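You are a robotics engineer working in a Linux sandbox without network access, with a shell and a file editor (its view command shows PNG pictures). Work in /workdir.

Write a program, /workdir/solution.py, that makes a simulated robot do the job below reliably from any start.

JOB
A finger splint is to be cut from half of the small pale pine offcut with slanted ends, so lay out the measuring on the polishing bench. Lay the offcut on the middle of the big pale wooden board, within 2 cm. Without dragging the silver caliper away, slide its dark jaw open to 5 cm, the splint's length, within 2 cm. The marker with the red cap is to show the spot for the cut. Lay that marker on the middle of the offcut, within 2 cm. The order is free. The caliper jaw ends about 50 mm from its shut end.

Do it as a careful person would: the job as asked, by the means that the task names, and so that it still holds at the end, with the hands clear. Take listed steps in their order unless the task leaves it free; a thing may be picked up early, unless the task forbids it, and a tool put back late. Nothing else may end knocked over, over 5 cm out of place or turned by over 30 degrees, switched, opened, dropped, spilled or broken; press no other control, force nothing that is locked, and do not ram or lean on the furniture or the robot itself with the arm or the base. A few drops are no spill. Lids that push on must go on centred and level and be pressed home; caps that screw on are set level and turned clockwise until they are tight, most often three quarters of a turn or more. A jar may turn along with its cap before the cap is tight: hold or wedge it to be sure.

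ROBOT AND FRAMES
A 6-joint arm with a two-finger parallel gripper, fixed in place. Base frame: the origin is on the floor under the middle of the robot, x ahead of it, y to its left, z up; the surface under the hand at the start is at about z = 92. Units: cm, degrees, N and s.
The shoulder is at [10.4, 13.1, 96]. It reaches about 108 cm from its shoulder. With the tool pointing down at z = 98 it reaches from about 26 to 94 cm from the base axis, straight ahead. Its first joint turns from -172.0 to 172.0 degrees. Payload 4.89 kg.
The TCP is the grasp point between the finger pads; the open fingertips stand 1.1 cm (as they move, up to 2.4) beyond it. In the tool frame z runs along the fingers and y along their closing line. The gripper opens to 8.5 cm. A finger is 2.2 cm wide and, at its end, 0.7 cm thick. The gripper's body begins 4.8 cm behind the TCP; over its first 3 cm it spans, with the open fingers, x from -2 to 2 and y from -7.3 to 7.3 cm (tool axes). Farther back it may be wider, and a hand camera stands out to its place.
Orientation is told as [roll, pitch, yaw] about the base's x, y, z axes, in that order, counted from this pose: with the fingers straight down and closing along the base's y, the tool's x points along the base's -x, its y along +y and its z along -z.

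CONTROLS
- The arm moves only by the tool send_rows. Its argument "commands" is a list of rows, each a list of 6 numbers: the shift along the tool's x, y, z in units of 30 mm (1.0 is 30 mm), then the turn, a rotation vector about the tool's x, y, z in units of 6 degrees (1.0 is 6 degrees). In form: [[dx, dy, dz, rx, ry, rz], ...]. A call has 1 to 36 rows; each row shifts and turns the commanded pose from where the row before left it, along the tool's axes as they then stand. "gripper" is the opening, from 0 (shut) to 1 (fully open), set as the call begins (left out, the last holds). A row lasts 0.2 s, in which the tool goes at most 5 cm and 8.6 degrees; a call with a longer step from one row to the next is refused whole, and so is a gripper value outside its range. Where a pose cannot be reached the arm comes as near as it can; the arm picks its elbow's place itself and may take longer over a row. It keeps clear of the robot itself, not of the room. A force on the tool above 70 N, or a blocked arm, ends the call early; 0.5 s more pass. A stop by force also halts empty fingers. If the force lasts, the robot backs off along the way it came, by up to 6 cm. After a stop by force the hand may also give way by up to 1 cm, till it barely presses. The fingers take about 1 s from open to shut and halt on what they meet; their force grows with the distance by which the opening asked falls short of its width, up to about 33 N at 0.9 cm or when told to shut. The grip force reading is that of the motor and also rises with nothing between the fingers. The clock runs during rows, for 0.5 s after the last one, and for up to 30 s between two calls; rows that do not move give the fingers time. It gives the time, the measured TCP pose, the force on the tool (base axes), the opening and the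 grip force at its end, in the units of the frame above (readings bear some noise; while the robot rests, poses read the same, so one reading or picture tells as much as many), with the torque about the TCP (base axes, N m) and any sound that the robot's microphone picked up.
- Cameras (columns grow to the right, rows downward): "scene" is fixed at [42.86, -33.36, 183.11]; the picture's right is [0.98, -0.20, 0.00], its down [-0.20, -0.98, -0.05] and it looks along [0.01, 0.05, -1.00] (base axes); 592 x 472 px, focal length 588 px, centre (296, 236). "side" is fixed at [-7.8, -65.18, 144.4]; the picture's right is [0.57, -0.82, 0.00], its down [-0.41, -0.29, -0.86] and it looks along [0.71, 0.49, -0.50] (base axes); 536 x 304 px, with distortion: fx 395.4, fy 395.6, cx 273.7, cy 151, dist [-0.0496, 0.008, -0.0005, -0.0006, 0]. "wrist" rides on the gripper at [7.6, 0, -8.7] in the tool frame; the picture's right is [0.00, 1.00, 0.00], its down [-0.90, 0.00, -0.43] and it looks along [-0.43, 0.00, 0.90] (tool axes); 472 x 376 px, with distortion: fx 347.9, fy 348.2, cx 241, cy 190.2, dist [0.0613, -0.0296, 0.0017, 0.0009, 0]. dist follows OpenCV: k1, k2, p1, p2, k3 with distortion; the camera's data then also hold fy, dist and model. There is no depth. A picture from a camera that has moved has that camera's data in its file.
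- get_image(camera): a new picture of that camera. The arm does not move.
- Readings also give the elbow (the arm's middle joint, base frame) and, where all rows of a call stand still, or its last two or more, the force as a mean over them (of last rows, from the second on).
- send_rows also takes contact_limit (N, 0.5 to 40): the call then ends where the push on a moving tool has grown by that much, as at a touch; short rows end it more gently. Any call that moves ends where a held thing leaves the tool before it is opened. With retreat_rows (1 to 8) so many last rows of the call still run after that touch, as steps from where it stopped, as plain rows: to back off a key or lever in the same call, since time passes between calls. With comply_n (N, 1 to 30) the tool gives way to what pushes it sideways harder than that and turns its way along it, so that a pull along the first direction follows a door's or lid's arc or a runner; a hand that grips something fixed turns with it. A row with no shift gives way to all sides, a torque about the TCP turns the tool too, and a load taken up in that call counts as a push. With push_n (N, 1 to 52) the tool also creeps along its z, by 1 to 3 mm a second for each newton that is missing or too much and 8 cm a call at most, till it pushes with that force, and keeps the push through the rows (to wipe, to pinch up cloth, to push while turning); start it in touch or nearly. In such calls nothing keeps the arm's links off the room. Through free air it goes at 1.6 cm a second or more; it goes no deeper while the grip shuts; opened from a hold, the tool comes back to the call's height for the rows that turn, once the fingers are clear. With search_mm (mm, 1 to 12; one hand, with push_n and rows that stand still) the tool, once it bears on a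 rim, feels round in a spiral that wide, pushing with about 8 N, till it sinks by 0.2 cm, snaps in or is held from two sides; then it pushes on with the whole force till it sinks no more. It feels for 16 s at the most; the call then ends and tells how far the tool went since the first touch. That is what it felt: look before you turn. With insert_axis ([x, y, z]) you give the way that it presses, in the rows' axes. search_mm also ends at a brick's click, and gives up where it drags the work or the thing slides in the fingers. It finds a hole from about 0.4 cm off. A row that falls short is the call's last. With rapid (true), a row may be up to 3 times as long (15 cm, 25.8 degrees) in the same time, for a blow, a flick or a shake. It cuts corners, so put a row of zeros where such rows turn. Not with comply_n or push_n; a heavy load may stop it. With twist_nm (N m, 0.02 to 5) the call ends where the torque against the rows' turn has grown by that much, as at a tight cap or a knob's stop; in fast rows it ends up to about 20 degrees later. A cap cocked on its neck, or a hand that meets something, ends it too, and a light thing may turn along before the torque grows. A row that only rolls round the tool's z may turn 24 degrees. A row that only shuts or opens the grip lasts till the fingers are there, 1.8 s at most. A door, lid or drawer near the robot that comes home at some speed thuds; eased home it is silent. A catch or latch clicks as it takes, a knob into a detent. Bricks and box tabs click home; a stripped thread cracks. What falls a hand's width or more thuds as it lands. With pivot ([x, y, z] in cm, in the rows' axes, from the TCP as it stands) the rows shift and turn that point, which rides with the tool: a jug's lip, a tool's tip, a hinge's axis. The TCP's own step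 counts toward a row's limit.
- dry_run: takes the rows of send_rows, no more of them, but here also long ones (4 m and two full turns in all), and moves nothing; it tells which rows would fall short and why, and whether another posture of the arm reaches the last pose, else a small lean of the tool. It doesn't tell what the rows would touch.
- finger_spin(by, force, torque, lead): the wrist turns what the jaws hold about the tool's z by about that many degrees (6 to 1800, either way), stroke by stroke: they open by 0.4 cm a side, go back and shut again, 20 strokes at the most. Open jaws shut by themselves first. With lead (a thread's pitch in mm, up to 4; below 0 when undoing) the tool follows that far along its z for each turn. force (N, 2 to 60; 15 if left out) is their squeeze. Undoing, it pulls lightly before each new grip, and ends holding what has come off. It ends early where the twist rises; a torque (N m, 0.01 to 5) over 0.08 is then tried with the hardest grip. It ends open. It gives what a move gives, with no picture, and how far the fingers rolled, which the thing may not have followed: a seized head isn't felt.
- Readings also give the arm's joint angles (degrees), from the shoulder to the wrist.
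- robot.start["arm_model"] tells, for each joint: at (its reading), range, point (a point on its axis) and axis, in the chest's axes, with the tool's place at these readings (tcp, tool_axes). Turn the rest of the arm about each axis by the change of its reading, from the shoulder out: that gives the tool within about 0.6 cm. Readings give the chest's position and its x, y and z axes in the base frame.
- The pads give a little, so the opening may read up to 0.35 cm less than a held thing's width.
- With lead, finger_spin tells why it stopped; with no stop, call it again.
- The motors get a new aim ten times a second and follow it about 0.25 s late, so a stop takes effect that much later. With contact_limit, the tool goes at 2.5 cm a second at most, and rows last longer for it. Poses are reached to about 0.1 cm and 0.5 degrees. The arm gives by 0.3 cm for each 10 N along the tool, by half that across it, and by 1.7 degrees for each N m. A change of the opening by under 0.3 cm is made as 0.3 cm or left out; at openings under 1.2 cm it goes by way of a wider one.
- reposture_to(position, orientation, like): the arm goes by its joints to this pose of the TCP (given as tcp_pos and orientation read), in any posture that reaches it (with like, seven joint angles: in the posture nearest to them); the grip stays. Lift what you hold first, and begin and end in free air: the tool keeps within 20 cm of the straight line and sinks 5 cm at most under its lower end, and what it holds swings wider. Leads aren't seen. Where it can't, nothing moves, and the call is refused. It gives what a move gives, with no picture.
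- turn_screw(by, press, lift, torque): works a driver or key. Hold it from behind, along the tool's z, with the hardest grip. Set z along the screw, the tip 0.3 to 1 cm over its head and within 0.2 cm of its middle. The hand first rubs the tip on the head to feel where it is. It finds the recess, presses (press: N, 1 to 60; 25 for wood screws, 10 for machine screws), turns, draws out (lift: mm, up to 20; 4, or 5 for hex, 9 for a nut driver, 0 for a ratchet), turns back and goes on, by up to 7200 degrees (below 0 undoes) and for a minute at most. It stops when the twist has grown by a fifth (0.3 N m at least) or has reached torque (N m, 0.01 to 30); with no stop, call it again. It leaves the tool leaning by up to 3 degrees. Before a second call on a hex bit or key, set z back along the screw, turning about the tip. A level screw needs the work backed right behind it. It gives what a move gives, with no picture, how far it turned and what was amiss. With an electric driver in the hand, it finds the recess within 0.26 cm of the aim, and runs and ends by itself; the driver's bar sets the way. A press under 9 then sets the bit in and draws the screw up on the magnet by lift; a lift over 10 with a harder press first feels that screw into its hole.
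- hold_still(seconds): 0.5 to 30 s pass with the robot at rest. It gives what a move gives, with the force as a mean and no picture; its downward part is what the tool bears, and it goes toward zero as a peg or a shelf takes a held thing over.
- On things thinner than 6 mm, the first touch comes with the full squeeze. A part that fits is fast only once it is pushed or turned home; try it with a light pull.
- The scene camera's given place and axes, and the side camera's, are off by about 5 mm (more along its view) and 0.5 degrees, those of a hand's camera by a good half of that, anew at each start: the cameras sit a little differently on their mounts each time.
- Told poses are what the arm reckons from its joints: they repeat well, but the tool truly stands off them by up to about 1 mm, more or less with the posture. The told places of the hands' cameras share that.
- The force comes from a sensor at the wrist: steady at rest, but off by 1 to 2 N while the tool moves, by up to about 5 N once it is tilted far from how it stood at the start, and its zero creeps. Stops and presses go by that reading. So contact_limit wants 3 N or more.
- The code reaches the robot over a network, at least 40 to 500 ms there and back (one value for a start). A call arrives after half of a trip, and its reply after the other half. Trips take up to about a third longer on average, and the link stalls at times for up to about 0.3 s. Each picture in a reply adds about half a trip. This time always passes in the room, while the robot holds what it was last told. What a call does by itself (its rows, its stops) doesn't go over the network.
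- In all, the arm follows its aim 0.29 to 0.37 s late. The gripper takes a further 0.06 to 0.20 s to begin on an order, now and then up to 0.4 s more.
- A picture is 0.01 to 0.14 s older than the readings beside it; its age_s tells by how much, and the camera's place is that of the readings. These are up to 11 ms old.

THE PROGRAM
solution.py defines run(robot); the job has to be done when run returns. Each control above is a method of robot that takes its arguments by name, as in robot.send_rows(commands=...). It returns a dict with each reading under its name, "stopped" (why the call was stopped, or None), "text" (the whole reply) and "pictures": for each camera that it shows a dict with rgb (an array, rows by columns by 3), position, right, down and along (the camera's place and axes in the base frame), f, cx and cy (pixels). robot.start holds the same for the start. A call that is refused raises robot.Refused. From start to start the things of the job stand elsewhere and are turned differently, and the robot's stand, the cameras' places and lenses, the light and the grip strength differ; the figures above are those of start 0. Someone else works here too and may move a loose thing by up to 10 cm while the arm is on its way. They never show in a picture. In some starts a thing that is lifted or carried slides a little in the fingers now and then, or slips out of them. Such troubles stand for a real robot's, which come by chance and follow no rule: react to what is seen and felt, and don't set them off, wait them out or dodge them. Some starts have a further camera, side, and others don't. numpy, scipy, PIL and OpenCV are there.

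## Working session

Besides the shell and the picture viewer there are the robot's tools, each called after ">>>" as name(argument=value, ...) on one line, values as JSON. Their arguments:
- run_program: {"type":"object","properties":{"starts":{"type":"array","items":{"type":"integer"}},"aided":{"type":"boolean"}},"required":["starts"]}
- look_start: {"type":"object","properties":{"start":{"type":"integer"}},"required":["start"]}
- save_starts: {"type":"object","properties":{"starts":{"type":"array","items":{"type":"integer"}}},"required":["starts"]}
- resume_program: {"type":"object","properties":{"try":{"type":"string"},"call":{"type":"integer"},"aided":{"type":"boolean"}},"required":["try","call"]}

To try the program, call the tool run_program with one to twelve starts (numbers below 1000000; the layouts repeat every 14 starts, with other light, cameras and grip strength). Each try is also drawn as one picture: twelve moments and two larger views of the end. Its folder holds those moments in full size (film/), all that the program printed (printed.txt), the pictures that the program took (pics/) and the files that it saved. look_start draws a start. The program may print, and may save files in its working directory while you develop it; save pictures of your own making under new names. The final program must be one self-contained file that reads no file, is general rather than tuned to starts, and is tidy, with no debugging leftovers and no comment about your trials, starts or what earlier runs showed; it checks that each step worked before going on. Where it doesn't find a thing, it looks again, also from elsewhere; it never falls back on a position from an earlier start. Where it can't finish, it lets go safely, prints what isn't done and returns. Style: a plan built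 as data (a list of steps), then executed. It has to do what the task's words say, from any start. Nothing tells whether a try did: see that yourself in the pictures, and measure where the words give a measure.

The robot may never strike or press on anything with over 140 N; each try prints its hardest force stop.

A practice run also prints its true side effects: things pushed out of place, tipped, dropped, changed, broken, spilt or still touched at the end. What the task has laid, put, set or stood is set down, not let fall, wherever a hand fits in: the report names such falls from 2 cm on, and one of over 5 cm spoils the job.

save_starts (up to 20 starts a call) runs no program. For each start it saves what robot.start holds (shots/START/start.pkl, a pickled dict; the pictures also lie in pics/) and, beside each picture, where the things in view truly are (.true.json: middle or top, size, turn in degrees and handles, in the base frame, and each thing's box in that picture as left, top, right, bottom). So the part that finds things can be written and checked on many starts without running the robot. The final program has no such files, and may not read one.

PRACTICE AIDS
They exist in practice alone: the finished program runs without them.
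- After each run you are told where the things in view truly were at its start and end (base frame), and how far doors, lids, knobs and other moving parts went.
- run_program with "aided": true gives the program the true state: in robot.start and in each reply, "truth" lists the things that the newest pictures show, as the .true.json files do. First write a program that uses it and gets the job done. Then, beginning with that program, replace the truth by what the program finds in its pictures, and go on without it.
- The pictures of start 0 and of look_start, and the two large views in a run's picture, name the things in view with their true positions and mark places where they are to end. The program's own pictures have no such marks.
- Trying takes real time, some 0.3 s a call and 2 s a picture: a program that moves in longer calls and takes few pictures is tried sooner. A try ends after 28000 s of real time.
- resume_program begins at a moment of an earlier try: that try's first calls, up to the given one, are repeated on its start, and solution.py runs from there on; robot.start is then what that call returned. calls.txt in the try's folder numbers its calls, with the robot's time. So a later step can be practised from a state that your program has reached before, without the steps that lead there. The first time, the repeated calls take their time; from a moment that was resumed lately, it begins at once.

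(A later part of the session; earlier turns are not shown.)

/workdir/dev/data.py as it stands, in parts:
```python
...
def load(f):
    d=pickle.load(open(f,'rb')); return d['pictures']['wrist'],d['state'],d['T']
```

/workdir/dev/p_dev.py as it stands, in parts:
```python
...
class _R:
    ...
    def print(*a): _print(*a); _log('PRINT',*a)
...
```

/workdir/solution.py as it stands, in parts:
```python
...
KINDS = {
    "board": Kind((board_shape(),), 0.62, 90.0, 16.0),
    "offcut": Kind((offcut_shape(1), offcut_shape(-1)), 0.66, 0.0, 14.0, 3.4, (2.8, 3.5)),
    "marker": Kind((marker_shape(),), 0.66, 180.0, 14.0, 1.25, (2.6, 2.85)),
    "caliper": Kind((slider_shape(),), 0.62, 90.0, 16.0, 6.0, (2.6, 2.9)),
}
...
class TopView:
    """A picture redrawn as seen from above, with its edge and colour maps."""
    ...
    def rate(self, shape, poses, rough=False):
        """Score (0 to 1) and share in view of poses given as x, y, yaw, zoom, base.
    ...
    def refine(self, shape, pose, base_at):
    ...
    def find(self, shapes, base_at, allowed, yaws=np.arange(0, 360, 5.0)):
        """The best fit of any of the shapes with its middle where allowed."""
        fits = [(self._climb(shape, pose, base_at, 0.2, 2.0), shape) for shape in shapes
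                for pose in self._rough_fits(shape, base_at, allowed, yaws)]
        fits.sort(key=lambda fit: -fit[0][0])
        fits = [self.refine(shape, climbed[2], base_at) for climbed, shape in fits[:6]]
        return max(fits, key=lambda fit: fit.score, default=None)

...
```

```bash
cd /workdir && ls -d runs/*start11 ; for d in runs/*start11; do echo == $d; cat $d/printed.txt | cut -c1-400 | head -40; done; ls dev; python3 -c "
import pickle
s=pickle.load(open('shots/11/start.pkl','rb'))
for k,v in s.items():
    if k not in('pictures','text','truth'): print(k,v)
"
```

```text
runs/004_start11
runs/007_start11
runs/008_start11
runs/009_start11
runs/010_start11
runs/011_start11
runs/012_start11
== runs/004_start11
[119.3, -84.4, 0.0, 53.4, -31.0, 90.0, 119.3]
would fall short: row 5 (row 5: joint 1 at its end (1 is at the shoulder); short by 0.8 cm and 0.0 degrees; another posture of the arm reaches the last pose) {'stopped': None, 'would fall short': 'row 5 (row 5: joint 1 at its end (1 is at the shoulder); short by 0.8 cm and 0.0 degrees; another posture of the arm reaches the last pose)', 'pictures': {}}
refused [20, -52, 115] it found no way there; nothing moved
refused [35, -35, 120] it found no way there; nothing moved
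refused [40, -20, 120] it found no way there; nothing moved
refused [45, -10, 120] it found no way there; nothing moved
refused [45, 0, 125] it found no way there; nothing moved
refused [40, 10, 125] it found no way there; nothing moved
refused [30, -30, 135] it found no way there; nothing moved
refused [35, 0, 140] it found no way there; nothing moved
refused [30, 20, 135] it found no way there; nothing moved
== runs/007_start11
ok t 1.5 [10.73, -35.88, 131.66] [-0.1, 0.0, 0.0] F [0.1, -0.3, 0.4] M [0.04, 0.01, 0.0] w 8.52 0.1 stop None []
[119.3, -60.0, 0.0, 50.0, -10.0, 90.0, 119.3] [119.3, -60.0, 0.0, 50.0, -10.0, 90.0, 119.3]
refused [119.3, -45.0, 0.0, 45.0, 0.0, 90.0, 119.3] [  4.13655043 -24.05633212 141.03833365] it found no way there; nothing moved
refused [119.3, -5.0, 0.0, 45.0, 40.0, 90.0, 119.3] [-21.06941125  20.90927211 144.15588228] it found no way there; nothing moved
refused [78.225, -5.0, 0.0, 45.0, 40.0, 90.0, 78.225] [ -0.65387961  33.55804212 144.15588215] it found no way there; nothing moved
refused [37.14999999999999, -5.0, 0.0, 45.0, 40.0, 90.0, 37.14999999999999] [ 23.04720061  29.6793682  144.15588205] it found no way there; nothing moved
refused [-3.9250000000000114, -5.0, 0.0, 45.0, 40.0, 90.0, -3.9250000000000114] [ 38.36579494  11.18272033 144.15588201] it found no way there; nothing moved
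refused [-45.0, -5.0, 0.0, 45.0, 40.0, 90.0, -45.0] [ 37.76056414 -12.82600747 144.15588207] it found no way there; nothing moved
refused [-45.0, -5.0, 0.0, 80.0, 75.0, 90.0, -45.0] [ 46.71569297 -21.78949033 124.27607666] it found no way there; nothing moved
== runs/008_start11
grip t 1.9 [20.04, -52.33, 109.54] [-0.1, 0.0, 0.0] F [0.1, -0.1, -0.3] M [0.01, 0.01, 0.0] w 0.0 24.5 stop None []
ok t 5.0 [13.22, -40.26, 127.62] [0.0, 0.2, 119.4] F [0.2, 0.1, 0.0] M [-0.02, 0.02, -0.01] w 0.0 25.6 stop None []
[119.3, -65.0, 0.0, 50.0, -15.0, 90.0, 0.0] [119.3, -65.0, 0.0, 50.2, -15.1, 90.0, -0.1]
ok t 6.2 [17.26, -32.45, 134.82] [0.1, 0.0, 132.0] F [-0.2, -0.4, 0.1] M [0.05, -0.04, 0.0] w 0.0 25.2 stop None []
[132.0, -55.0, 0.0, 45.0, -10.0, 90.0, 0.0] [132.1, -55.0, 0.0, 45.0, -10.0, 89.9, 0.1]
refused [132.0, -40.0, 0.0, 45.0, 5.0, 90.0, 0.0] [  5. -19. 143.] it found no way there; nothing moved
refused [132.0, -40.0, 0.0, 45.0, 5.0, 90.0, -45.0] [  5. -19. 143.] it found no way there; nothing moved
refused [132.0, -40.0, 0.0, 45.0, 5.0, 90.0, -90.0] [  5. -19. 143.] it found no way there; nothing moved
refused [132.0, -40.0, 0.0, 45.0, 5.0, 70.0, 0.0] [ -1. -25. 145.] it found no way there; nothing moved
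ok t 7.8 [11.47, -13.76, 144.84] [-19.9, 0.0, 131.8] F [0.5, 0.0, -0.4] M [0.01, 0.03, 0.01] w 0.0 24.5 stop None []
[132.0, -40.0, 0.0, 45.0, 5.0, 110.0, 0.0] [132.1, -40.0, 0.0, 45.0, 5.0, 109.9, 0.3]
refused [132.0, -25.0, 0.0, 45.0, 20.0, 90.0, 0.0] [ -8.  -5. 147.] it found no way there; nothing moved
refused [132.0, -25.0, 0.0, 45.0, 20.0, 90.0, -45.0] [ -8.  -5. 147.] it found no way there; nothing moved
refused [132.0, -25.0, 0.0, 45.0, 20.0, 90.0, -90.0] [ -8.  -5. 147.] it found no way there; nothing moved
refused [132.0, -25.0, 0.0, 45.0, 20.0, 70.0, 0.0] [-14. -10. 149.] it found no way there; nothing moved
refused [132.0, -25.0, 0.0, 45.0, 20.0, 110.0, 0.0] [ -1.   1. 149.] it found no way there; nothing moved
refused [132.0, -25.0, 0.0, 45.0, 20.0, 60.0, -45.0] [-17. -13. 150.] it found no way there; nothing moved
refused [132.0, -25.0, 0.0, 45.0, 20.0, 120.0, -45.0] [  1.   3. 150.] it found no way there; nothing moved
== runs/009_start11
grip t 1.9 [20.04, -52.33, 109.54] [-0.1, 0.0, 0.0] F [0.1, -0.1, -0.3] M [0.01, 0.01, 0.0] w 0.0 24.5 stop None []
OK (119, -38, 50, 90, 0) [119.0, -64.0, 0.0, 50.0, -14.0, 90.0, 0.0] [119.0, -64.3, 0.0, 50.1, -14.5, 90.0, 0.2] [12.73, -39.72, 128.25]
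OK (132, -30, 50, 90, 0) [132.0, -57.0, 0.0, 50.0, -7.0, 90.0, 0.0] [132.0, -56.6, 0.0, 50.2, -6.7, 89.9, 0.3] [16.11, -31.27, 134.12]
OK (132, -22, 60, 90, 0) [132.0, -56.0, 0.0, 60.0, 4.0, 90.0, 0.0] [131.9, -55.4, 0.0, 60.0, 4.2, 90.0, 0.2] [10.72, -25.28, 134.94]
no (132, 20, 60, 90, 0) [-17.   6. 142.]
no (132, 20, 60, 110, 0) [-11.  11. 143.]
OK (132, -18, 60, 90, 0) [132.0, -52.0, 0.0, 60.0, 8.0, 90.0, 0.0] [132.1, -51.8, 0.0, 60.0, 7.8, 90.0, 0.4] [8.14, -22.33, 136.8]
OK (132, -14, 60, 90, 0) [132.0, -48.0, 0.0, 60.0, 12.0, 90.0, 0.0] [131.9, -48.4, 0.0, 59.9, 11.2, 90.0, 0.2] [5.43, -19.44, 138.38]
no (132, -10, 60, 90, 0) [  3. -16. 140.]
no (132, -10, 60, 115, 0) [ 10. -10. 142.]
no (132, -6, 60, 90, 0) [  0. -13. 141.]
no (132, -6, 60, 115, 0) [  8.  -7. 143.]
no (132, 6, 60, 90, 0) [ -8.  -5. 142.]
no (132, 6, 60, 115, 0) [ -0.   2. 145.]
no (132, 10, 60, 90, 0) [-11.  -2. 143.]
no (132, 10, 60, 115, 0) [ -3.   5. 145.]
no (132, 14, 60, 90, 0) [-13.   1. 142.]
no (132, 14, 60, 115, 0) [ -6.   8. 145.]
no (132, 20, 60, 90, 0) [-17.   6. 142.]
no (132, 20, 60, 115, 0) [-10.  13. 144.]
OK (132, -22, 60, 90, 0) [132.0, -56.0, 0.0, 60.0, 4.0, 90.0, 0.0] [131.9, -55.6, 0.0, 59.9, 4.3, 90.0, 0.2] [10.81, -25.4, 134.89]
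OK (132, -22, 80, 90, 0) [132.0, -69.0, 0.0, 80.0, 11.0, 90.0, 0.0] [132.0, -68.7, 0.0, 80.0, 10.9, 90.0, 0.3] [10.77, -25.37, 125.61]
no (132, 20, 80, 90, 0) [-17.   6. 134.]
no (132, 20, 80, 110, 0) [-11.  11. 135.]
OK (132, -18, 80, 90, 0) [132.0, -65.0, 0.0, 80.0, 15.0, 90.0, 0.0] [132.0, -64.6, 0.0, 80.2, 15.3, 90.0, 0.3] [8.09, -22.34, 127.75]
OK (132, -14, 80, 90, 0) [132.0, -61.0, 0.0, 80.0, 19.0, 90.0, 0.0] [132.0, -60.4, 0.0, 79.9, 19.2, 90.0, 0.3] [5.42, -19.4, 129.66]
no (132, -10, 80, 90, 0) [  3. -16. 131.]
no (132, -10, 80, 115, 0) [ 10. -10. 133.]
no (132, -6, 80, 90, 0) [  0. -13. 132.]
no (132, -6, 80, 115, 0) [  8.  -7. 135.]
no (132, 6, 80, 90, 0) [ -8.  -5. 134.]
no (132, 6, 80, 115, 0) [ -0.   2. 137.]
no (132, 10, 80, 90, 0) [-11.  -2. 134.]
no (132, 10, 80, 115, 0) [ -3.   5. 137.]
no (132, 14, 80, 90, 0) [-13.   1. 134.]
no (132, 14, 80, 115, 0) [ -6.   8. 137.]
no (132, 20, 80, 90, 0) [-17.   6. 134.]
no (132, 20, 80, 115, 0) [-10.  13. 136.]
OK (132, -22, 80, 90, 0) [132.0, -69.0, 0.0, 80.0, 11.0, 90.0, 0.0] [132.0, -68.8, 0.0, 79.9, 11.1, 90.0, 0.3] [10.83, -25.38, 125.59]
OK (132, -22, 100, 90, 0) [132.0, -85.0, 0.0, 100.0, 15.0, 90.0, 0.0] [132.0, -84.6, 0.0, 100.1, 15.1, 90.0, 0.3] [10.76, -25.3, 113.49]
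== runs/010_start11
grip t 1.9 [20.04, -52.33, 109.54] [-0.1, 0.0, 0.0] F [0.1, -0.1, -0.3] M [0.01, 0.01, 0.0] w 0.0 24.5 stop None []
OK (119, -38, 50, 90, 0) [119.0, -64.0, 0.0, 50.0, -14.0, 90.0, 0.0] [119.0, -64.3, 0.0, 50.1, -14.5, 90.0, 0.2] [12.73, -39.72, 128.25]
OK (132, -30, 70, 90, 0) [132.0, -70.0, 0.0, 70.0, -0.0, 90.0, 0.0] [132.1, -70.0, 0.0, 70.2, -0.2, 89.9, 0.3] [16.16, -31.29, 125.48]
OK (165, -22, 70, 90, 0) [165.0, -62.0, 0.0, 70.0, 8.0, 90.0, 0.0] [165.4, -61.8, 0.0, 70.1, 8.1, 89.7, 0.5] [23.78, -18.6, 130.63]
OK (165, -14, 70, 90, 0) [165.0, -54.0, 0.0, 70.0, 16.0, 90.0, 0.0] [165.2, -54.2, 0.0, 70.0, 15.5, 89.8, 0.4] [16.02, -16.6, 134.28]
OK (165, -10, 70, 90, 0) [165.0, -51.0, 0.0, 70.0, 19.0, 90.0, 0.0] [165.4, -50.5, 0.0, 70.0, 19.2, 89.8, 0.6] [12.18, -15.57, 135.73]
OK (165, -6, 70, 90, 0) [165.0, -47.0, 0.0, 70.0, 23.0, 90.0, 0.0] [166.0, -47.0, 0.0, 70.0, 22.8, 89.8, 1.2] [8.39, -14.48, 136.83]
no (165, -3, 70, 90, 0) [  5. -14. 137.]
no (165, 3, 70, 90, 0) [ -0. -12. 138.]
no (165, 6, 70, 90, 0) [ -3. -11. 139.]
no (165, 10, 70, 90, 0) [ -7. -10. 139.]
OK (165, -22, 70, 90, 0) [165.0, -62.0, 0.0, 70.0, 8.0, 90.0, 0.0] [165.2, -62.0, 0.0, 70.2, 8.1, 89.8, 0.4] [23.78, -18.66, 130.53]
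no (132, -18, 70, 90, 0) [  8. -22. 133.]
time_s: 12.3
tcp_pos: [23.78, -18.66, 130.53]
orientation: [0.2, 0.0, 164.8]
ft_force: [0.7, 0.3, 0.3]
moment: [-0.06, 0.11, 0.01]
width: 0.0
grasp_force: 25.1
joint angles: [165.2, -62.0, 0.0, 70.2, 8.1, 89.8, 0.4]
elbow: [42.09, -10.31, 115.9]
chest position: [0.02, -0.01, 95.99]
chest axes: [[1.0, 0.0, 0.0], [0.0, 1.0, 0.0], [0.0, 0.0, 1.0]]
-12 would fall short: row 4, 5, 6, 7 (row 4: the arm would meet the robot's body; short by 1.9 cm and 3.0 degrees; no clear posture reaches the last pose from here; it does with the tool turned by [-10.0, 11.0, 0.0] degrees about the base axes)
-6 would fall short: row 7, 8, 9 (row 7: the arm would meet the robot's body; short by 1.5 cm and 2.0 degrees; no clear posture reaches the last pose from here; it does with the tool turned by [2.0, 30.0, 0.0] degrees about the base axes)
0 would fall short: row 6, 8, 9, 10, 11 (row 6: joint 1 at its end (1 is at the shoulder); short by 1.9 cm and 2.0 degrees; no clear posture reaches the last pose from here)
6 would fall short: row 4, 5, 6, 7, 9, 10, 11, 12 (row 4: joint 1 at its end (1 is at the shoulder); short by 3.0 cm and 3.0 degrees; no clear posture reaches the last pose from here; it does with the tool turned by [-2.0, -30.0, 0.0] degrees about the base axes)
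12 would fall short: row 3, 4, 5, 6, 7, 8, 9, 10, 11, 12, 13, 14 (row 3: joint 1 at its end (1 is at the shoulder); short by 1.9 cm and 1.0 degrees; no clear posture reaches the last pose from here; it does with the tool turned by [10.0, -11.0, 0.0] degrees about the base axes)
20 would fall short: row 3, 4, 5, 6, 7, 8, 9, 10, 11, 12, 13, 14, 15, 16, 17 (row 3: joint 1 at its end (1 is at the shoulder); short by 2.9 cm and 2.0 degrees; another posture of the arm reaches the last pose)
go t 14.7 [14.38, -18.36, 132.73] [-0.1, 0.2, 149.5] F [0.6, 0.7, 0.0] M [-0.09, 0.09, 0.0] w 0.0 25.4 stop None []
-12 [  4.1 -17.9 135. ] [156.0, -56.9, 0.0, 72.5, 15.4, 90.1, 6.5]
go t 15.7 [12.18, -17.55, 133.39] [-0.1, 0.2, 146.7] F [0.7, 0.1, -0.3] M [0.0, 0.1, 0.01] w 0.0 24.8 stop None []
-6 [ 1.000e-01 -1.340e+01  1.368e+02] [155.4, -55.1, 0.0, 72.9, 17.6, 90.1, 8.7]
go t 17.2 [6.89, -14.2, 134.78] [0.0, -0.1, 142.7] F [0.8, 0.0, 0.6] M [0.0, 0.1, 0.01] w 0.0 24.8 stop None []
6 [ -8.   -4.5 138.6] [163.3, -49.2, 0.0, 75.3, 26.2, 90.1, 20.6]
go t 18.1 [6.9, -14.21, 134.78] [0.0, -0.1, 142.7] F [1.2, 0.0, 0.0] M [0.0, 0.17, 0.0] w 0.0 25.3 stop None []
12 [-12.   -0.  138.7] [163.3, -49.2, 0.0, 75.3, 26.1, 90.1, 20.6]
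go t 18.9 [6.9, -14.21, 134.78] [0.0, -0.1, 142.7] F [1.0, 0.2, 0.1] M [-0.03, 0.14, 0.0] w 0.0 25.1 stop None []
20 [-17.3   5.9 138. ] [163.3, -49.2, 0.0, 75.3, 26.1, 90.1, 20.6]
== runs/011_start11
grip t 1.8 [20.04, -52.33, 109.54] [-0.1, 0.0, 0.0] F [0.0, 0.2, -0.1] M [-0.02, 0.0, 0.0] w 0.0 24.5 stop None []
OK (119, -65, 50, 0, 90) [119.0, -65.1, 0.0, 50.2, -15.0, 90.0, 0.2] [13.01, -40.29, 127.61]
OK (145, -60, 45, 0, 90) [145.0, -60.0, 0.0, 44.8, -14.9, 89.8, -0.1] [28.62, -32.24, 130.92]
OK (145, -50, 30, 30, 90) [145.0, -49.9, 0.0, 29.9, 9.9, 90.0, 0.0] [18.93, -25.45, 144.21]
OK (145, -45, 25, 60, 90) [145.0, -44.6, 0.0, 24.4, 39.5, 90.0, 0.0] [12.61, -21.01, 159.44]
OK (145, -45, 25, 90, 90) [144.9, -44.7, 0.0, 24.3, 69.4, 89.9, 0.2] [14.06, -22.08, 172.86]
OK (145, -35, 20, 90, 90) [145.0, -34.5, 0.0, 18.9, 74.1, 90.0, 0.2] [6.84, -16.9, 178.67]
OK (145, -30, 15, 90, 90) [145.0, -29.6, 0.0, 14.1, 74.4, 90.0, 0.2] [4.28, -15.15, 180.65]
OK (145, -24, 15, 90, 90) [144.9, -23.6, 0.0, 14.2, 80.3, 90.0, 0.2] [-2.31, -10.56, 183.5]
OK (145, -18, 15, 90, 90) [144.9, -17.5, 0.0, 13.9, 86.1, 89.9, 0.2] [-9.09, -5.85, 185.53]
OK (145, -12, 15, 90, 90) [145.2, -11.7, 0.0, 14.2, 92.3, 90.2, 0.2] [-15.83, -1.03, 186.7]
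no (145, -2, 15, 90, 90) [-27.   7. 187.]
no (120, -2, 15, 90, 90) [-21.  21. 187.]
OK (145, -30, 15, 90, 90) [144.9, -29.9, 0.0, 14.7, 74.9, 89.9, 0.2] [4.26, -15.2, 180.7]
OK (145, -30, 15, 90, 140) [145.3, -30.1, 0.0, 15.0, 74.9, 139.9, 0.1] [21.98, -4.86, 180.61]
OK (145, -24, 15, 90, 140) [145.0, -23.9, 0.0, 14.7, 80.6, 140.0, 0.3] [15.44, -0.32, 183.5]
OK (145, -18, 15, 90, 140) [145.0, -18.1, 0.0, 15.0, 86.8, 140.0, 0.3] [8.69, 4.41, 185.5]
OK (145, -12, 15, 90, 140) [145.2, -12.0, 0.0, 15.0, 92.9, 140.2, 0.2] [1.76, 9.27, 186.7]
no (145, -2, 15, 90, 140) [-10.  17. 187.]
no (120, -2, 15, 90, 140) [ -1.  22. 187.]
OK (145, -30, 15, 90, 140) [144.9, -30.0, 0.0, 15.2, 75.1, 139.9, 0.1] [21.84, -4.87, 180.66]
OK (145, -30, 15, 135, 90) [144.8, -29.6, 0.0, 14.2, 119.2, 90.0, 0.1] [15.67, -23.16, 194.87]
OK (145, -24, 15, 135, 90) [144.9, -23.8, 0.0, 14.3, 125.4, 89.9, 0.0] [9.33, -18.79, 197.72]
OK (145, -18, 15, 135, 90) [144.8, -17.9, 0.0, 14.7, 131.6, 89.8, 0.1] [2.51, -14.0, 199.75]
OK (145, -12, 15, 135, 90) [144.9, -11.9, 0.0, 14.5, 137.6, 89.9, 0.0] [-4.31, -9.19, 200.91]
no (145, -2, 15, 135, 90) [-16.  -1. 201.]
no (120, -2, 15, 135, 90) [-14.   8. 201.]
OK (145, -30, 15, 135, 90) [144.9, -29.8, 0.0, 14.5, 119.6, 89.9, 0.0] [15.77, -23.28, 194.86]
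OK (145, -30, 15, 180, 90) [144.8, -30.2, 0.0, 15.4, 165.0, 90.1, 0.2] [32.15, -34.75, 194.84]
OK (145, -24, 15, 180, 90) [144.9, -24.0, 0.0, 14.9, 170.8, 90.1, 0.1] [25.69, -30.15, 197.75]
OK (145, -18, 15, 180, 90) [144.7, -18.3, 0.0, 15.5, 177.2, 90.1, 0.4] [18.92, -25.47, 199.7]
OK (145, -12, 15, 180, 90) [144.6, -12.3, 0.0, 15.3, 183.0, 90.1, 0.5] [12.07, -20.7, 200.87]
no (145, -2, 15, 180, 90) [  1. -13. 201.]
no (120, -2, 15, 180, 90) [ -4.  -9. 201.]
OK (145, -30, 15, 180, 90) [145.0, -30.2, 0.0, 15.4, 165.2, 90.0, 0.0] [32.23, -34.7, 194.82]
OK (145, -30, 15, 180, 140) [145.1, -30.4, 0.0, 16.0, 166.0, 139.6, -0.5] [42.84, -19.56, 186.21]
OK (145, -24, 15, 180, 140) [145.1, -24.3, 0.0, 15.7, 172.1, 139.8, -0.6] [36.42, -15.03, 189.04]
OK (145, -18, 15, 180, 140) [145.1, -18.0, 0.0, 15.1, 177.7, 139.8, -0.6] [29.68, -10.31, 191.08]
OK (145, -12, 15, 180, 140) [145.3, -12.0, 0.0, 15.2, 184.0, 139.7, -0.9] [22.78, -5.46, 192.21]
no (145, -2, 15, 180, 140) [ 11.   3. 192.]
== runs/012_start11
grip t 1.8 [20.04, -52.33, 109.54] [-0.1, 0.0, 0.0] F [0.0, 0.2, -0.1] M [-0.02, 0.0, 0.0] w 0.0 24.5 stop None []
OK (119, -65, 50, 0, 90) [119.0, -65.1, 0.0, 50.2, -15.0, 90.0, 0.2] [13.01, -40.29, 127.61]
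OK (145, -60, 45, 0, 90) [145.0, -60.0, 0.0, 44.8, -14.9, 89.8, -0.1] [28.62, -32.24, 130.92]
OK (145, -50, 30, 30, 90) [145.0, -49.9, 0.0, 29.9, 9.9, 90.0, 0.0] [18.93, -25.45, 144.21]
OK (145, -45, 25, 60, 90) [145.0, -44.6, 0.0, 24.4, 39.5, 90.0, 0.0] [12.61, -21.01, 159.44]
OK (145, -45, 25, 90, 90) [144.9, -44.7, 0.0, 24.3, 69.4, 89.9, 0.2] [14.06, -22.08, 172.86]
OK (145, -35, 20, 90, 90) [145.0, -34.5, 0.0, 18.9, 74.1, 90.0, 0.2] [6.84, -16.9, 178.67]
OK (145, -24, 15, 90, 90) [145.0, -23.7, 0.0, 14.3, 80.4, 90.0, 0.2] [-2.27, -10.56, 183.51]
OK (145, -14, 15, 90, 90) [144.9, -13.7, 0.0, 14.1, 90.2, 89.9, 0.2] [-13.61, -2.65, 186.38]
OK (145, -14, 35, 90, 90) [144.5, -14.0, 0.0, 34.6, 110.5, 89.5, 0.2] [-24.57, 5.06, 183.84]
OK (150, -14, 35, 90, 90) [150.5, -13.7, 0.0, 34.6, 110.8, 90.6, 0.2] [-24.94, 2.43, 183.86]
OK (150, np.float64(-12.0), 35, 90, 90) [150.1, -12.0, 0.0, 34.9, 112.8, 90.1, 0.2] [-27.18, 3.7, 183.66]
OK (150, np.float64(-10.0), 35, 90, 90) [150.2, -9.8, 0.0, 34.6, 114.7, 90.3, 0.1] [-29.56, 5.05, 183.44]
OK (150, np.float64(-8.0), 35, 90, 90) [150.3, -7.9, 0.0, 34.8, 116.8, 90.3, 0.1] [-31.87, 6.37, 183.03]
OK (150, np.float64(-6.0), 35, 90, 90) [149.9, -6.1, 0.0, 35.0, 118.8, 89.9, 0.1] [-34.21, 7.78, 182.52]
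no (150, np.float64(-4.0), 35, 90, 90) [-37.   9. 182.]
would fall short: row 1, 2, 3, 4, 5, 6, 7, 8, 9, 10, 11, 12, 13 (row 1: the arm would meet the robot's body; short by 1.5 cm and 0.0 degrees; another posture of the arm reaches the last pose)
no (150, -17, 35, 90, 90) [-21.   0. 184.]
no (145, -14, 35, 90, 90) [-25.   5. 184.]
no (140, -14, 35, 90, 90) [-24.   8. 184.]
no (135, -17.0, 35, 90, 90) [-20.   7. 184.]
no (130, -20.0, 35, 90, 90) [-17.   7. 184.]
no (125, -23.0, 35, 90, 90) [-14.   5. 183.]
no (120, -26.0, 35, 90, 90) [-11.   3. 183.]
no (115, -29.0, 35, 90, 90) [ -9.   1. 182.]
build.sh
data.py
e1.py
e2.py
e3.py
geo.py
lib.py
mont.py
p_dev.py
p_head.py
p_motion.py
p_motion_old.py
p_vision.py
p_vision_old.py
rep.py
t_all.py
t_brute.py
t_cal.py
t_grp.py
t_jaw.py
t_prof.py
t_ref.py
t_scene.py
t_wrist.py
t_zoom.py
stopped None
time_s 0.0
tcp_pos [20.02, -52.34, 109.52]
orientation [0.0, 0.0, 0.0]
ft_force [0.0, 0.0, 0.0]
moment [0.0, 0.0, 0.0]
width 8.52
grasp_force 0.0
joint angles [119.3, -84.4, 0.0, 53.4, -31.0, 90.0, 119.3]
elbow [26.09, -37.2, 100.11]
chest position [0.02, -0.01, 95.99]
chest axes [[1.0, -0.0004, 0.0], [0.0004, 1.0, 0.0], [0.0, 0.0, 1.0]]
arm_model {'at': [119.35, -84.43, 0.0, 53.42, -31.04, 89.99, 119.35], 'range': [[-170.0, 170.0], [-95.0, 112.0], [0.0, 0.0], [2.0, 164.0], [-66.0, 273.0], [-170.0, 170.0], [-175.0, 175.0]], 'point': [[6.0, 0.0, 0.0], [-6.03, -6.76, 0.0], [-6.03, -6.76, 0.0], [26.12, -37.21, 4.13], [36.02, -54.82, 37.72], [24.95, -61.04, 37.72], [20.05, -52.33, 27.72]], 'axis': [[0.0, 0.0, 1.0], [-0.8717, -0.4901, 0.0], [0.0, 0.0, 0.0], [-0.8717, -0.4901, 0.0], [0.8717, 0.4901, 0.0], [0.4901, -0.8717, 0.0005], [0.0, -0.0006, -1.0]], 'slides': [False, False, False, False, False, False, False], 'tcp': [20.05, -52.34, 13.51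], 'tool_axes': [[-1.0, 0.0, 0.0], [0.0, 1.0, -0.0006], [0.0, -0.0006, -1.0]]}
```

```bash
cd /workdir && ls runs/024_start751339/pics | grep png | tr '\n' ' '; tail -22 runs/024_start751339/calls.txt; cat dev/mont.py; cat dev/lib.py | head -60; cat dev/p_dev.py
```

```text
000_scene.png 000_side.png 000_wrist.png 003_wrist.png 005_wrist.png 008_wrist.png 010_wrist.png 013_wrist.png 016_wrist.png 021_wrist.png 024_wrist.png 031_wrist.png 033_wrist.png 036_wrist.png 040_wrist.png 045_wrist.png 048_wrist.png 056_wrist.png 058_wrist.png 061_scene.png 062_wrist.png 064_scene.png 065_wrist.png 067_scene.png 068_wrist.png 070_wrist.png 073_wrist.png 076_wrist.png 40 66.9 s send_rows
41 68.4 s send_rows
42 70.0 s send_rows
43 73.5 s send_rows
44 73.7 s get_image
45 78.0 s send_rows
46 78.3 s get_image
47 81.3 s send_rows
48 81.5 s get_image
49 82.0 s get_image
50 85.4 s send_rows
51 85.6 s get_image
52 86.0 s get_image
53 90.3 s send_rows
54 90.5 s get_image
55 91.0 s get_image
56 95.4 s send_rows
57 95.6 s get_image
58 97.5 s send_rows
59 97.7 s get_image
60 102.1 s send_rows
61 102.3 s get_image
import sys,cv2,pickle,numpy as np,os
def load(f):
    if f.endswith('.pkl'):
        d=pickle.load(open(f,'rb')); p=list(d['pictures'].values())[0]; return p['rgb'][...,::-1].copy()
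    return cv2.imread(f)
out,cols,sc=sys.argv[1],int(sys.argv[2]),float(sys.argv[3])
ims=[]
for f in sys.argv[4:]:
    im=cv2.resize(load(f),None,fx=sc,fy=sc,interpolation=cv2.INTER_CUBIC if sc>1 else cv2.INTER_AREA); cv2.putText(im,'/'.join(f.split('/')[-3:])[-40:],(4,14),0,.45,(0,255,255),1); ims.append(im)
H=max(i.shape[0] for i in ims);W=max(i.shape[1] for i in ims)
rows=(len(ims)+cols-1)//cols
c=np.zeros((rows*H,cols*W,3),np.uint8)
for k,i in enumerate(ims): c[k//cols*H:k//cols*H+i.shape[0],k%cols*W:k%cols*W+i.shape[1]]=i
cv2.imwrite(out,c)
import numpy as np, pickle
from scipy.spatial.transform import Rotation as Rot
DOWN=np.diag([-1.,1.,-1.])
def rot_of(o): return Rot.from_euler('xyz',o,degrees=True).as_matrix()@DOWN
def tip(w): return 1.1+np.sqrt(5.715**2-(3.76-(8.5-w)/2)**2)-4.39
class Arm:
    def __init__(s,robot):
        s.r=robot; s.last=robot.start; s.n=0
    @property
    def p(s): return np.array(s.last['tcp_pos'],float)
    @property
    def R(s): return rot_of(s.last['orientation'])
    def log(s,tag):
        l=s.last; print(tag,'t',l['time_s'],l['tcp_pos'],l['orientation'],'F',l['ft_force'],'M',l['moment'],'w',l['width'],l['grasp_force'],'stop',l['stopped'],list(l.get('pictures',{})))
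    def rows(s,p,o,step=3.5,turn=7.):
        p=np.array(p,float); R0=s.R; R1=rot_of(o); rv=Rot.from_matrix(R0.T@R1).as_rotvec()
        n=int(max(1,np.ceil(np.linalg.norm(p-s.p)/step),np.ceil(np.degrees(np.linalg.norm(rv))/turn)))
        out=[]
        for i in range(n):
            Ri=R0@Rot.from_rotvec(rv*i/n).as_matrix()
            out.append(list(Ri.T@(p-s.p)/n/3)+list(np.degrees(rv)/n/6))
        return [[float(x) for x in r] for r in out]
    def go(s,p,o,step=3.5,w=None,tag='go',**kw):
        if w is not None: kw['gripper']=w/8.5
        s.last=s.r.send_rows(commands=s.rows(p,o,step),**kw); s.log(tag); return s.last
    def grip(s,w,n=1):
        s.last=s.r.send_rows(commands=[[0.]*6]*n,gripper=w/8.5); s.log('grip'); return s.last
    def pic(s,cam,tag):
        r=s.r.get_image(camera=cam); s.n+=1
        pickle.dump(dict(r,state={k:v for k,v in s.last.items() if k!='pictures'}),open(f'v{s.n:02d}_{tag}_{cam}.pkl','wb')); return r


# ===== DEV ONLY =====
import pickle as _pk
_run=run
_print=print
def _log(*a):
    with open('log.txt','a') as f: _print(*a,file=f)
_NM={'bare maple board':'board','split pine offcut':'offcut','marker':'marker','caliper jaw':'caliper'}
class _R:
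    def __init__(s,r):
        s.r=r; s.start=r.start; s.Refused=r.Refused; s.state=r.start; s.n=0; s.T={}; s.note(r.start,True)
    def note(s,rep,quiet=False):
        for t in rep.get('truth') or []:
            n=_NM.get(t['name'])
            if n=='marker':
                if 'marker' not in s.T:
                    if abs(abs(t['yaw'])-177)>3: continue
                elif abs(t['yaw']+167)<1.5 or np.linalg.norm(np.array(t['centre'][:2])-s.T['marker']['centre'][:2])>16.5 or t['centre'][0]-s.T.get('board',{'centre':[99]})['centre'][0]>8: continue
            if n:
                if n in s.T and np.linalg.norm(np.array(t['centre'])-s.T[n]['centre'])>.25: _log('      TRUE',n,s.T[n]['centre'],'->',t['centre'],t.get('yaw'),t.get('tilt'),t.get('now'))
                s.T[n]=t
    def __getattr__(s,k):
        f=getattr(s.r,k)
        def g(**kw):
            rep=f(**kw)
            if k=='get_image':
                s.n+=1; s.note(rep)
                _pk.dump(dict(pictures=rep['pictures'],truth=rep.get('truth'),T=dict(s.T),state={a:b for a,b in s.state.items() if a not in('pictures','truth')}),open(f'v{s.n:03d}_{kw["camera"]}.pkl','wb'))
            else:
                s.state=rep
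                _log(f'   t{rep["time_s"]:.1f}',k[:4],len(kw.get('commands',[])),{a:round(b,2) for a,b in kw.items() if isinstance(b,float)},rep['tcp_pos'],rep['orientation'][2],'F',rep['ft_force'],'w',rep['width'],rep['stopped'] or '')
            return rep
        return g
def run(robot):
    R=_R(robot)
    def wrapm(m):
        f=getattr(Eyes,m)
        def g(self,*a,**k):
            t=f(self,*a,**k); name=([x for x in a if isinstance(x,str)] or [[n for n in KINDS if a[0].shape in KINDS[n].shapes][0]])[0]
            T=R.T.get(name); e=''
            if t and T: e='err %.2f %.2f'%tuple(t.xy-T['centre'][:2])
            _log(f'  v{R.n:03d} {m} {name}',t and f'({t.x:.2f},{t.y:.2f}) yaw {t.yaw:.1f} b{t.base:.1f} s{t.score:.2f} v{t.in_view:.2f} n{t.nearer:.2f}',e)
            return t
        setattr(Eyes,m,g)
    if not hasattr(Eyes,'_w'):
        Eyes._w=1
        wrapm('sight'); wrapm('in_hand')
        fc=Eyes.calibrate
        def gc(self,*n):
            fc(self,*n); _log('  CAL',self.camera_error.round(2))
        Eyes.calibrate=gc
        fj=TopView.jaw_opening
        def gj(self,sl):
            t=fj(self,sl); _log('  jaw',t if t is None else round(t,2),R.T.get('caliper',{}).get('now')); return t
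        TopView.jaw_opening=gj
    global print
    def print(*a): _print(*a); _log('PRINT',*a)
    _run(R)
```

View /workdir/runs/024_start751339/film.png

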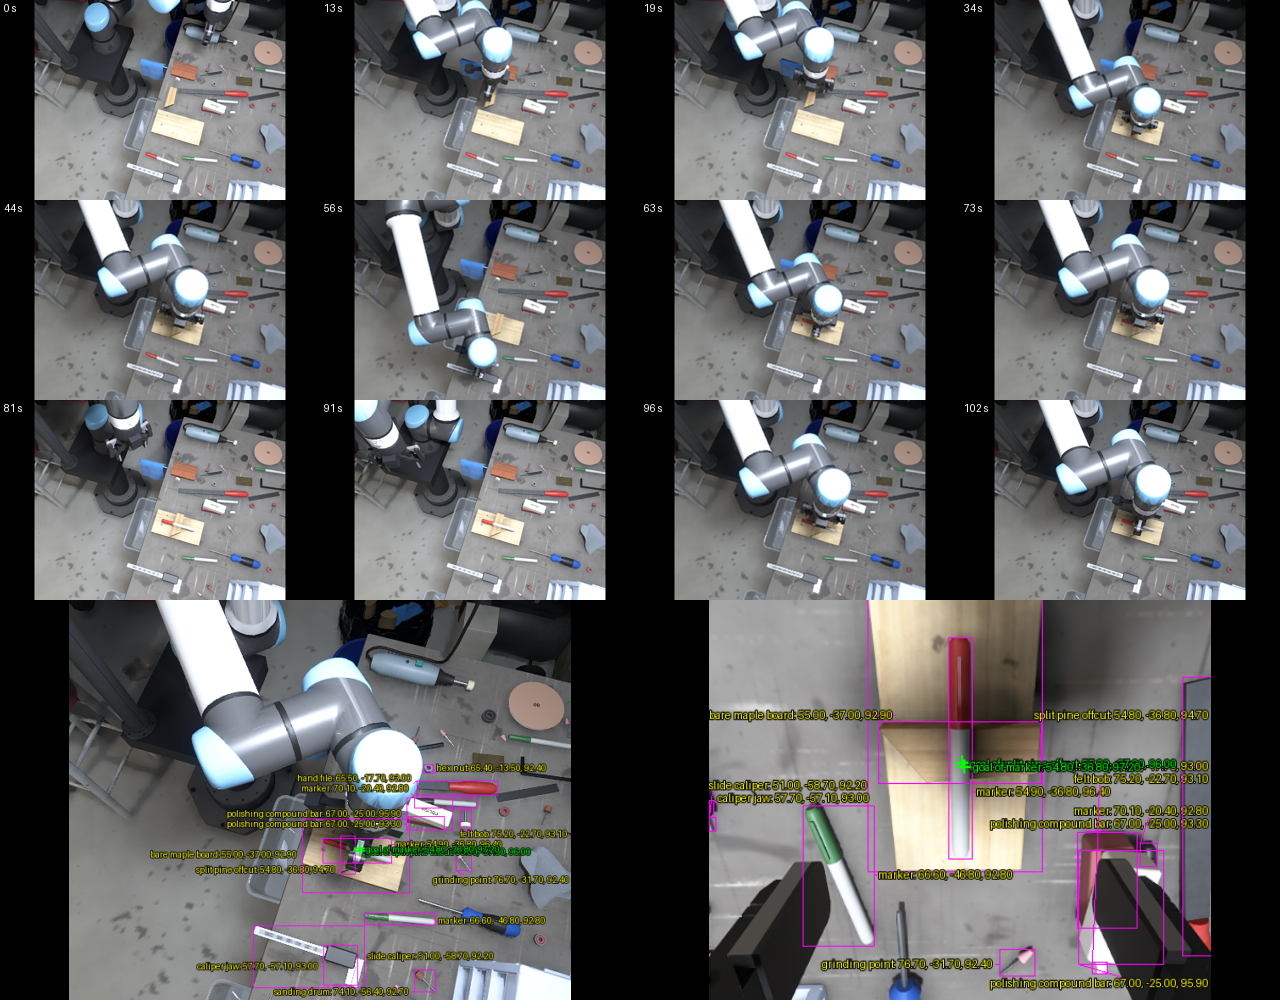

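```bash
cd /workdir/dev && cat > t_751.py <<'EOF'
import sys,json,cv2,numpy as np
sys.path.insert(0,'/workdir')
import solution as S
d='/workdir/runs/024_start751339/pics/'
def load(n):
    p=json.load(open(d+n+'.json')); p['rgb']=cv2.imread(d+n+'.png')[...,::-1].copy(); return p
print(open(d+'061_scene.json').read()[:600]) if False else None
import os
print([f for f in os.listdir(d) if f.endswith('json')])
p0=json.load(open(d+'000_scene.json')); print(p0)
for n in ['000_scene','061_scene','064_scene','067_scene']:
    p=dict(p0); p['rgb']=cv2.imread(d+n+'.png')[...,::-1].copy()
    eye,along=np.asarray(p['position']),np.asarray(p['along'])
    v=S.TopView(p,(eye+along*(92-eye[2])/along[2])[:2],48,.16)
    for name in S.KINDS:
        t=v.find(S.KINDS[name].shapes,lambda q:np.zeros(len(q)),S.within_reach)
        print(n,name,t and (round(t.x,1),round(t.y,1),round(t.yaw),round(t.score,2),round(t.in_view,2)))
    sh=S.KINDS['caliper'].shapes[0]
    t=v.refine(sh,np.array([57.7,-57.1,180,1.0,0]),lambda q:np.zeros(len(q)))
    print('  at truth',round(t.x,1),round(t.y,1),round(t.yaw),round(t.score,2))
    import copy
    for g in sh.groups:
        s2=copy.copy(sh); s2.groups=[g]
        z=v.eye[2]-sh.height; 
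        print('     ',g[0],v.rate(s2,np.array([[t.x,t.y,t.yaw,1/(1-t.nearer/z),0]]))[0].round(2),end='')
    print()
    if n=='061_scene':
        c=((np.array([55,-57])-v.origin)/v.step).astype(int)
        sl=np.s_[c[1]-60:c[1]+60,c[0]-90:c[0]+90]
        im=np.vstack([v.rgb[sl][...,::-1],np.dstack([v.maps['dark'][sl]*255]*3),np.dstack([v.sharp.max(0)[sl]*255]*3)]).astype(np.uint8)
        cv2.imwrite('/tmp/a.png',cv2.resize(im,None,fx=3,fy=3,interpolation=cv2.INTER_NEAREST))
EOF
python3 t_751.py; python3 mont.py /tmp/b.png 2 1 ../runs/024_start751339/pics/{061_scene,062_wrist,065_wrist,068_wrist}.png
```

```text
['024_wrist.json', '073_wrist.json', '061_scene.json', '016_wrist.json', '033_wrist.json', '005_wrist.json', '021_wrist.json', '000_wrist.json', '048_wrist.json', '000_scene.json', '040_wrist.json', '056_wrist.json', '036_wrist.json', '045_wrist.json', '008_wrist.json', '065_wrist.json', '064_scene.json', '003_wrist.json', '067_scene.json', '031_wrist.json', '070_wrist.json', '000_side.json', '068_wrist.json', '076_wrist.json', '058_wrist.json', '062_wrist.json', '010_wrist.json', '013_wrist.json']
{'position': [52.62, -56.43, 180.71], 'right': [0.9561, 0.2931, 0.0], 'down': [0.2773, -0.9046, -0.3238], 'along': [-0.0949, 0.3096, -0.9461], 'f': 499.4, 'cx': 296.0, 'cy': 236.0, 'age_s': 0.025}
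000_scene board (np.float64(54.5), np.float64(-36.9), -180, np.float32(0.82), np.float64(1.0))
000_scene offcut (np.float64(48.3), np.float64(-25.7), -88, np.float32(0.89), np.float64(1.0))
000_scene marker (np.float64(51.9), np.float64(-51.5), 177, np.float32(0.9), np.float64(1.0))
000_scene caliper (np.float64(56.6), np.float64(9.9), 89, np.float32(0.5), np.float64(1.0))
  at truth 57.1 -57.6 180 0.7
      edge [0.74]      edge [0.82]      edge [0.87]      edge [0.49]      dark [0.38]      grey [1.]
061_scene board (np.float64(54.6), np.float64(-37.0), -180, np.float32(0.8), np.float64(1.0))
061_scene offcut (np.float64(59.7), np.float64(-33.9), 180, np.float32(0.59), np.float64(1.0))
061_scene marker (np.float64(54.1), np.float64(-36.1), -180, np.float32(0.87), np.float64(1.0))
061_scene caliper (np.float64(39.6), np.float64(20.0), 0, np.float32(0.52), np.float64(0.69))
  at truth 57.1 -57.5 -180 0.67
      edge [0.66]      edge [0.77]      edge [0.87]      edge [0.48]      dark [0.33]      grey [1.]
064_scene board (np.float64(54.5), np.float64(-37.0), 0, np.float32(0.8), np.float64(1.0))
064_scene offcut (np.float64(76.1), np.float64(-8.3), -167, np.float32(0.59), np.float64(1.0))
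064_scene marker (np.float64(54.2), np.float64(-36.1), -180, np.float32(0.87), np.float64(1.0))
064_scene caliper (np.float64(89.7), np.float64(-10.5), -149, np.float32(0.52), np.float64(0.73))
  at truth 57.0 -57.6 180 0.69
      edge [0.74]      edge [0.81]      edge [0.87]      edge [0.44]      dark [0.4]      grey [1.]
067_scene board (np.float64(54.5), np.float64(-37.0), -180, np.float32(0.8), np.float64(1.0))
067_scene offcut (np.float64(59.6), np.float64(-33.8), -180, np.float32(0.57), np.float64(1.0))
067_scene marker (np.float64(54.3), np.float64(-36.1), 180, np.float32(0.87), np.float64(1.0))
067_scene caliper (np.float64(39.4), np.float64(20.0), 0, np.float32(0.52), np.float64(0.69))
  at truth 57.1 -57.5 180 0.7
      edge [0.66]      edge [0.78]      edge [0.87]      edge [0.53]      dark [0.41]      grey [1.]
```

View /tmp/a.png

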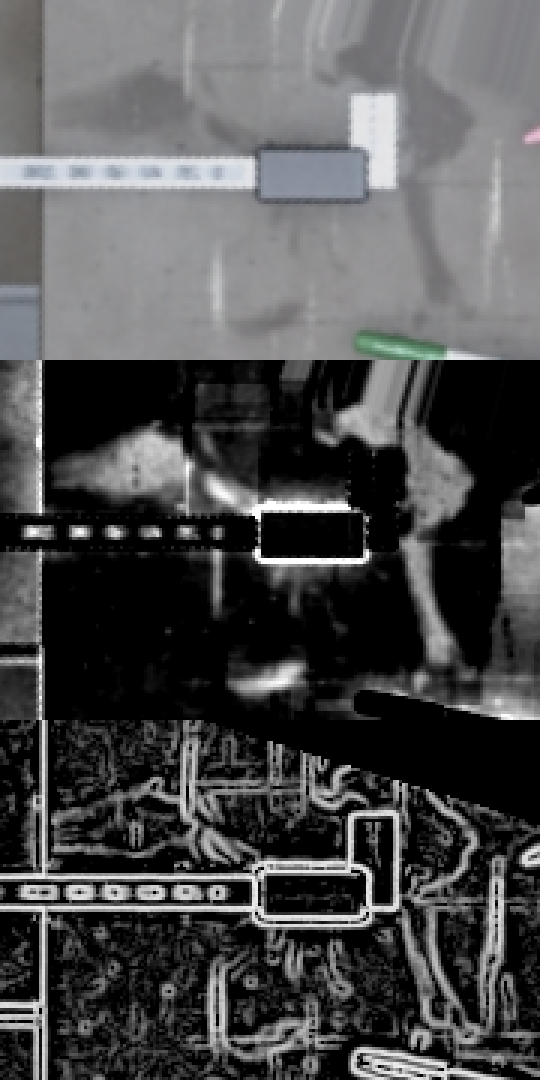

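View /tmp/b.png

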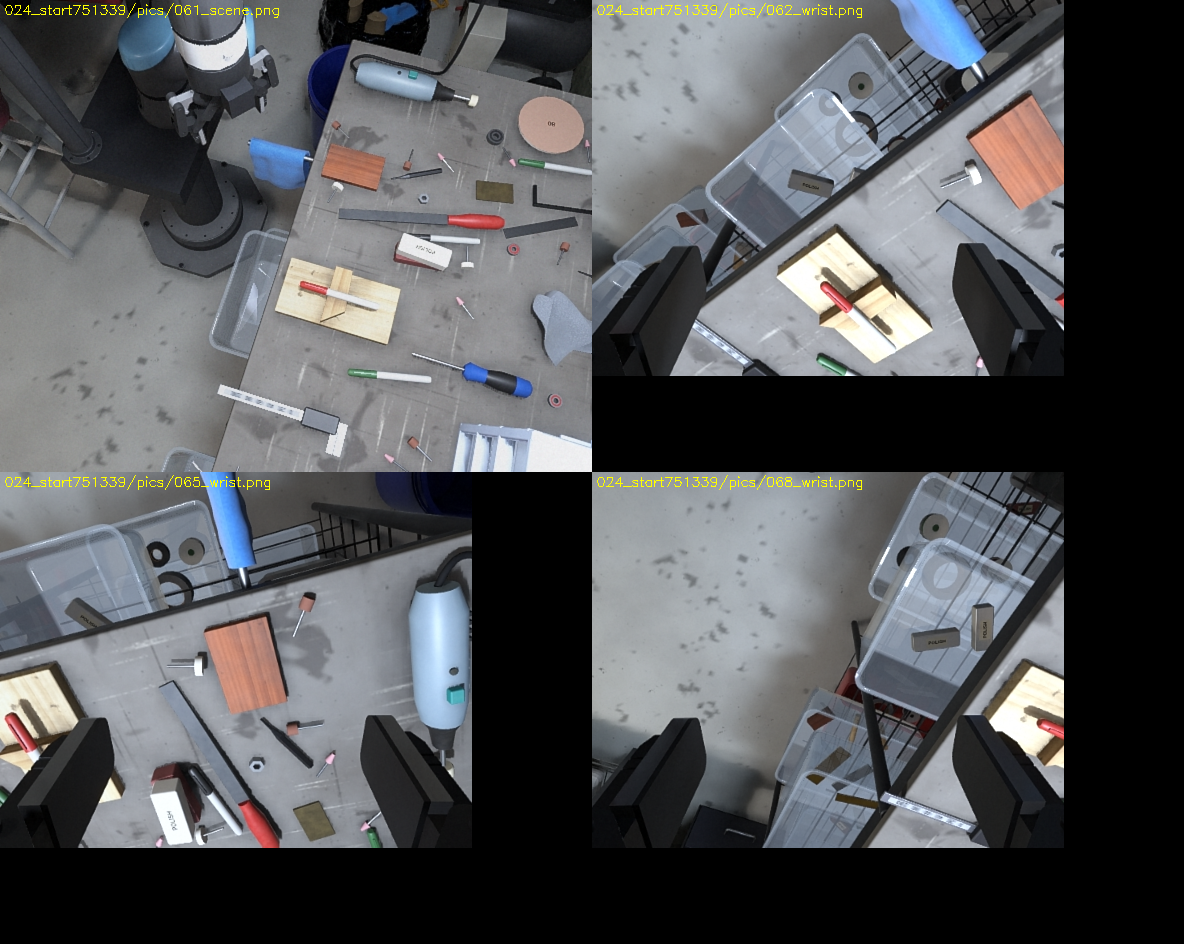

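>>> save_starts(starts=[751339,3000,3001,3002,3003,3004,3005,3006,3007,3008,3009,3010,3011,3012,3013,3014,3015,3016,3017,3018])

```text
shots/751339: start.pkl, pics/000_scene.true.json, pics/000_wrist.true.json, pics/000_side.true.json
shots/3000: start.pkl, pics/000_scene.true.json, pics/000_wrist.true.json, pics/000_side.true.json
shots/3001: start.pkl, pics/000_scene.true.json, pics/000_wrist.true.json, pics/000_side.true.json
shots/3002: start.pkl, pics/000_scene.true.json, pics/000_wrist.true.json, pics/000_side.true.json
shots/3003: start.pkl, pics/000_scene.true.json, pics/000_wrist.true.json, pics/000_side.true.json
shots/3004: start.pkl, pics/000_scene.true.json, pics/000_wrist.true.json, pics/000_side.true.json
shots/3005: start.pkl, pics/000_scene.true.json, pics/000_wrist.true.json, pics/000_side.true.json
shots/3006: start.pkl, pics/000_scene.true.json, pics/000_wrist.true.json, pics/000_side.true.json
shots/3007: start.pkl, pics/000_scene.true.json, pics/000_wrist.true.json, pics/000_side.true.json
shots/3008: start.pkl, pics/000_scene.true.json, pics/000_wrist.true.json, pics/000_side.true.json
shots/3009: start.pkl, pics/000_scene.true.json, pics/000_wrist.true.json, pics/000_side.true.json
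shots/3010: start.pkl, pics/000_scene.true.json, pics/000_wrist.true.json, pics/000_side.true.json
shots/3011: start.pkl, pics/000_scene.true.json, pics/000_wrist.true.json, pics/000_side.true.json
shots/3012: start.pkl, pics/000_scene.true.json, pics/000_wrist.true.json, pics/000_side.true.json
shots/3013: start.pkl, pics/000_scene.true.json, pics/000_wrist.true.json, pics/000_side.true.json
shots/3014: start.pkl, pics/000_scene.true.json, pics/000_wrist.true.json, pics/000_side.true.json
shots/3015: start.pkl, pics/000_scene.true.json, pics/000_wrist.true.json, pics/000_side.true.json
shots/3016: start.pkl, pics/000_scene.true.json, pics/000_wrist.true.json, pics/000_side.true.json
shots/3017: start.pkl, pics/000_scene.true.json, pics/000_wrist.true.json, pics/000_side.true.json
shots/3018: start.pkl, pics/000_scene.true.json, pics/000_wrist.true.json, pics/000_side.true.json
```

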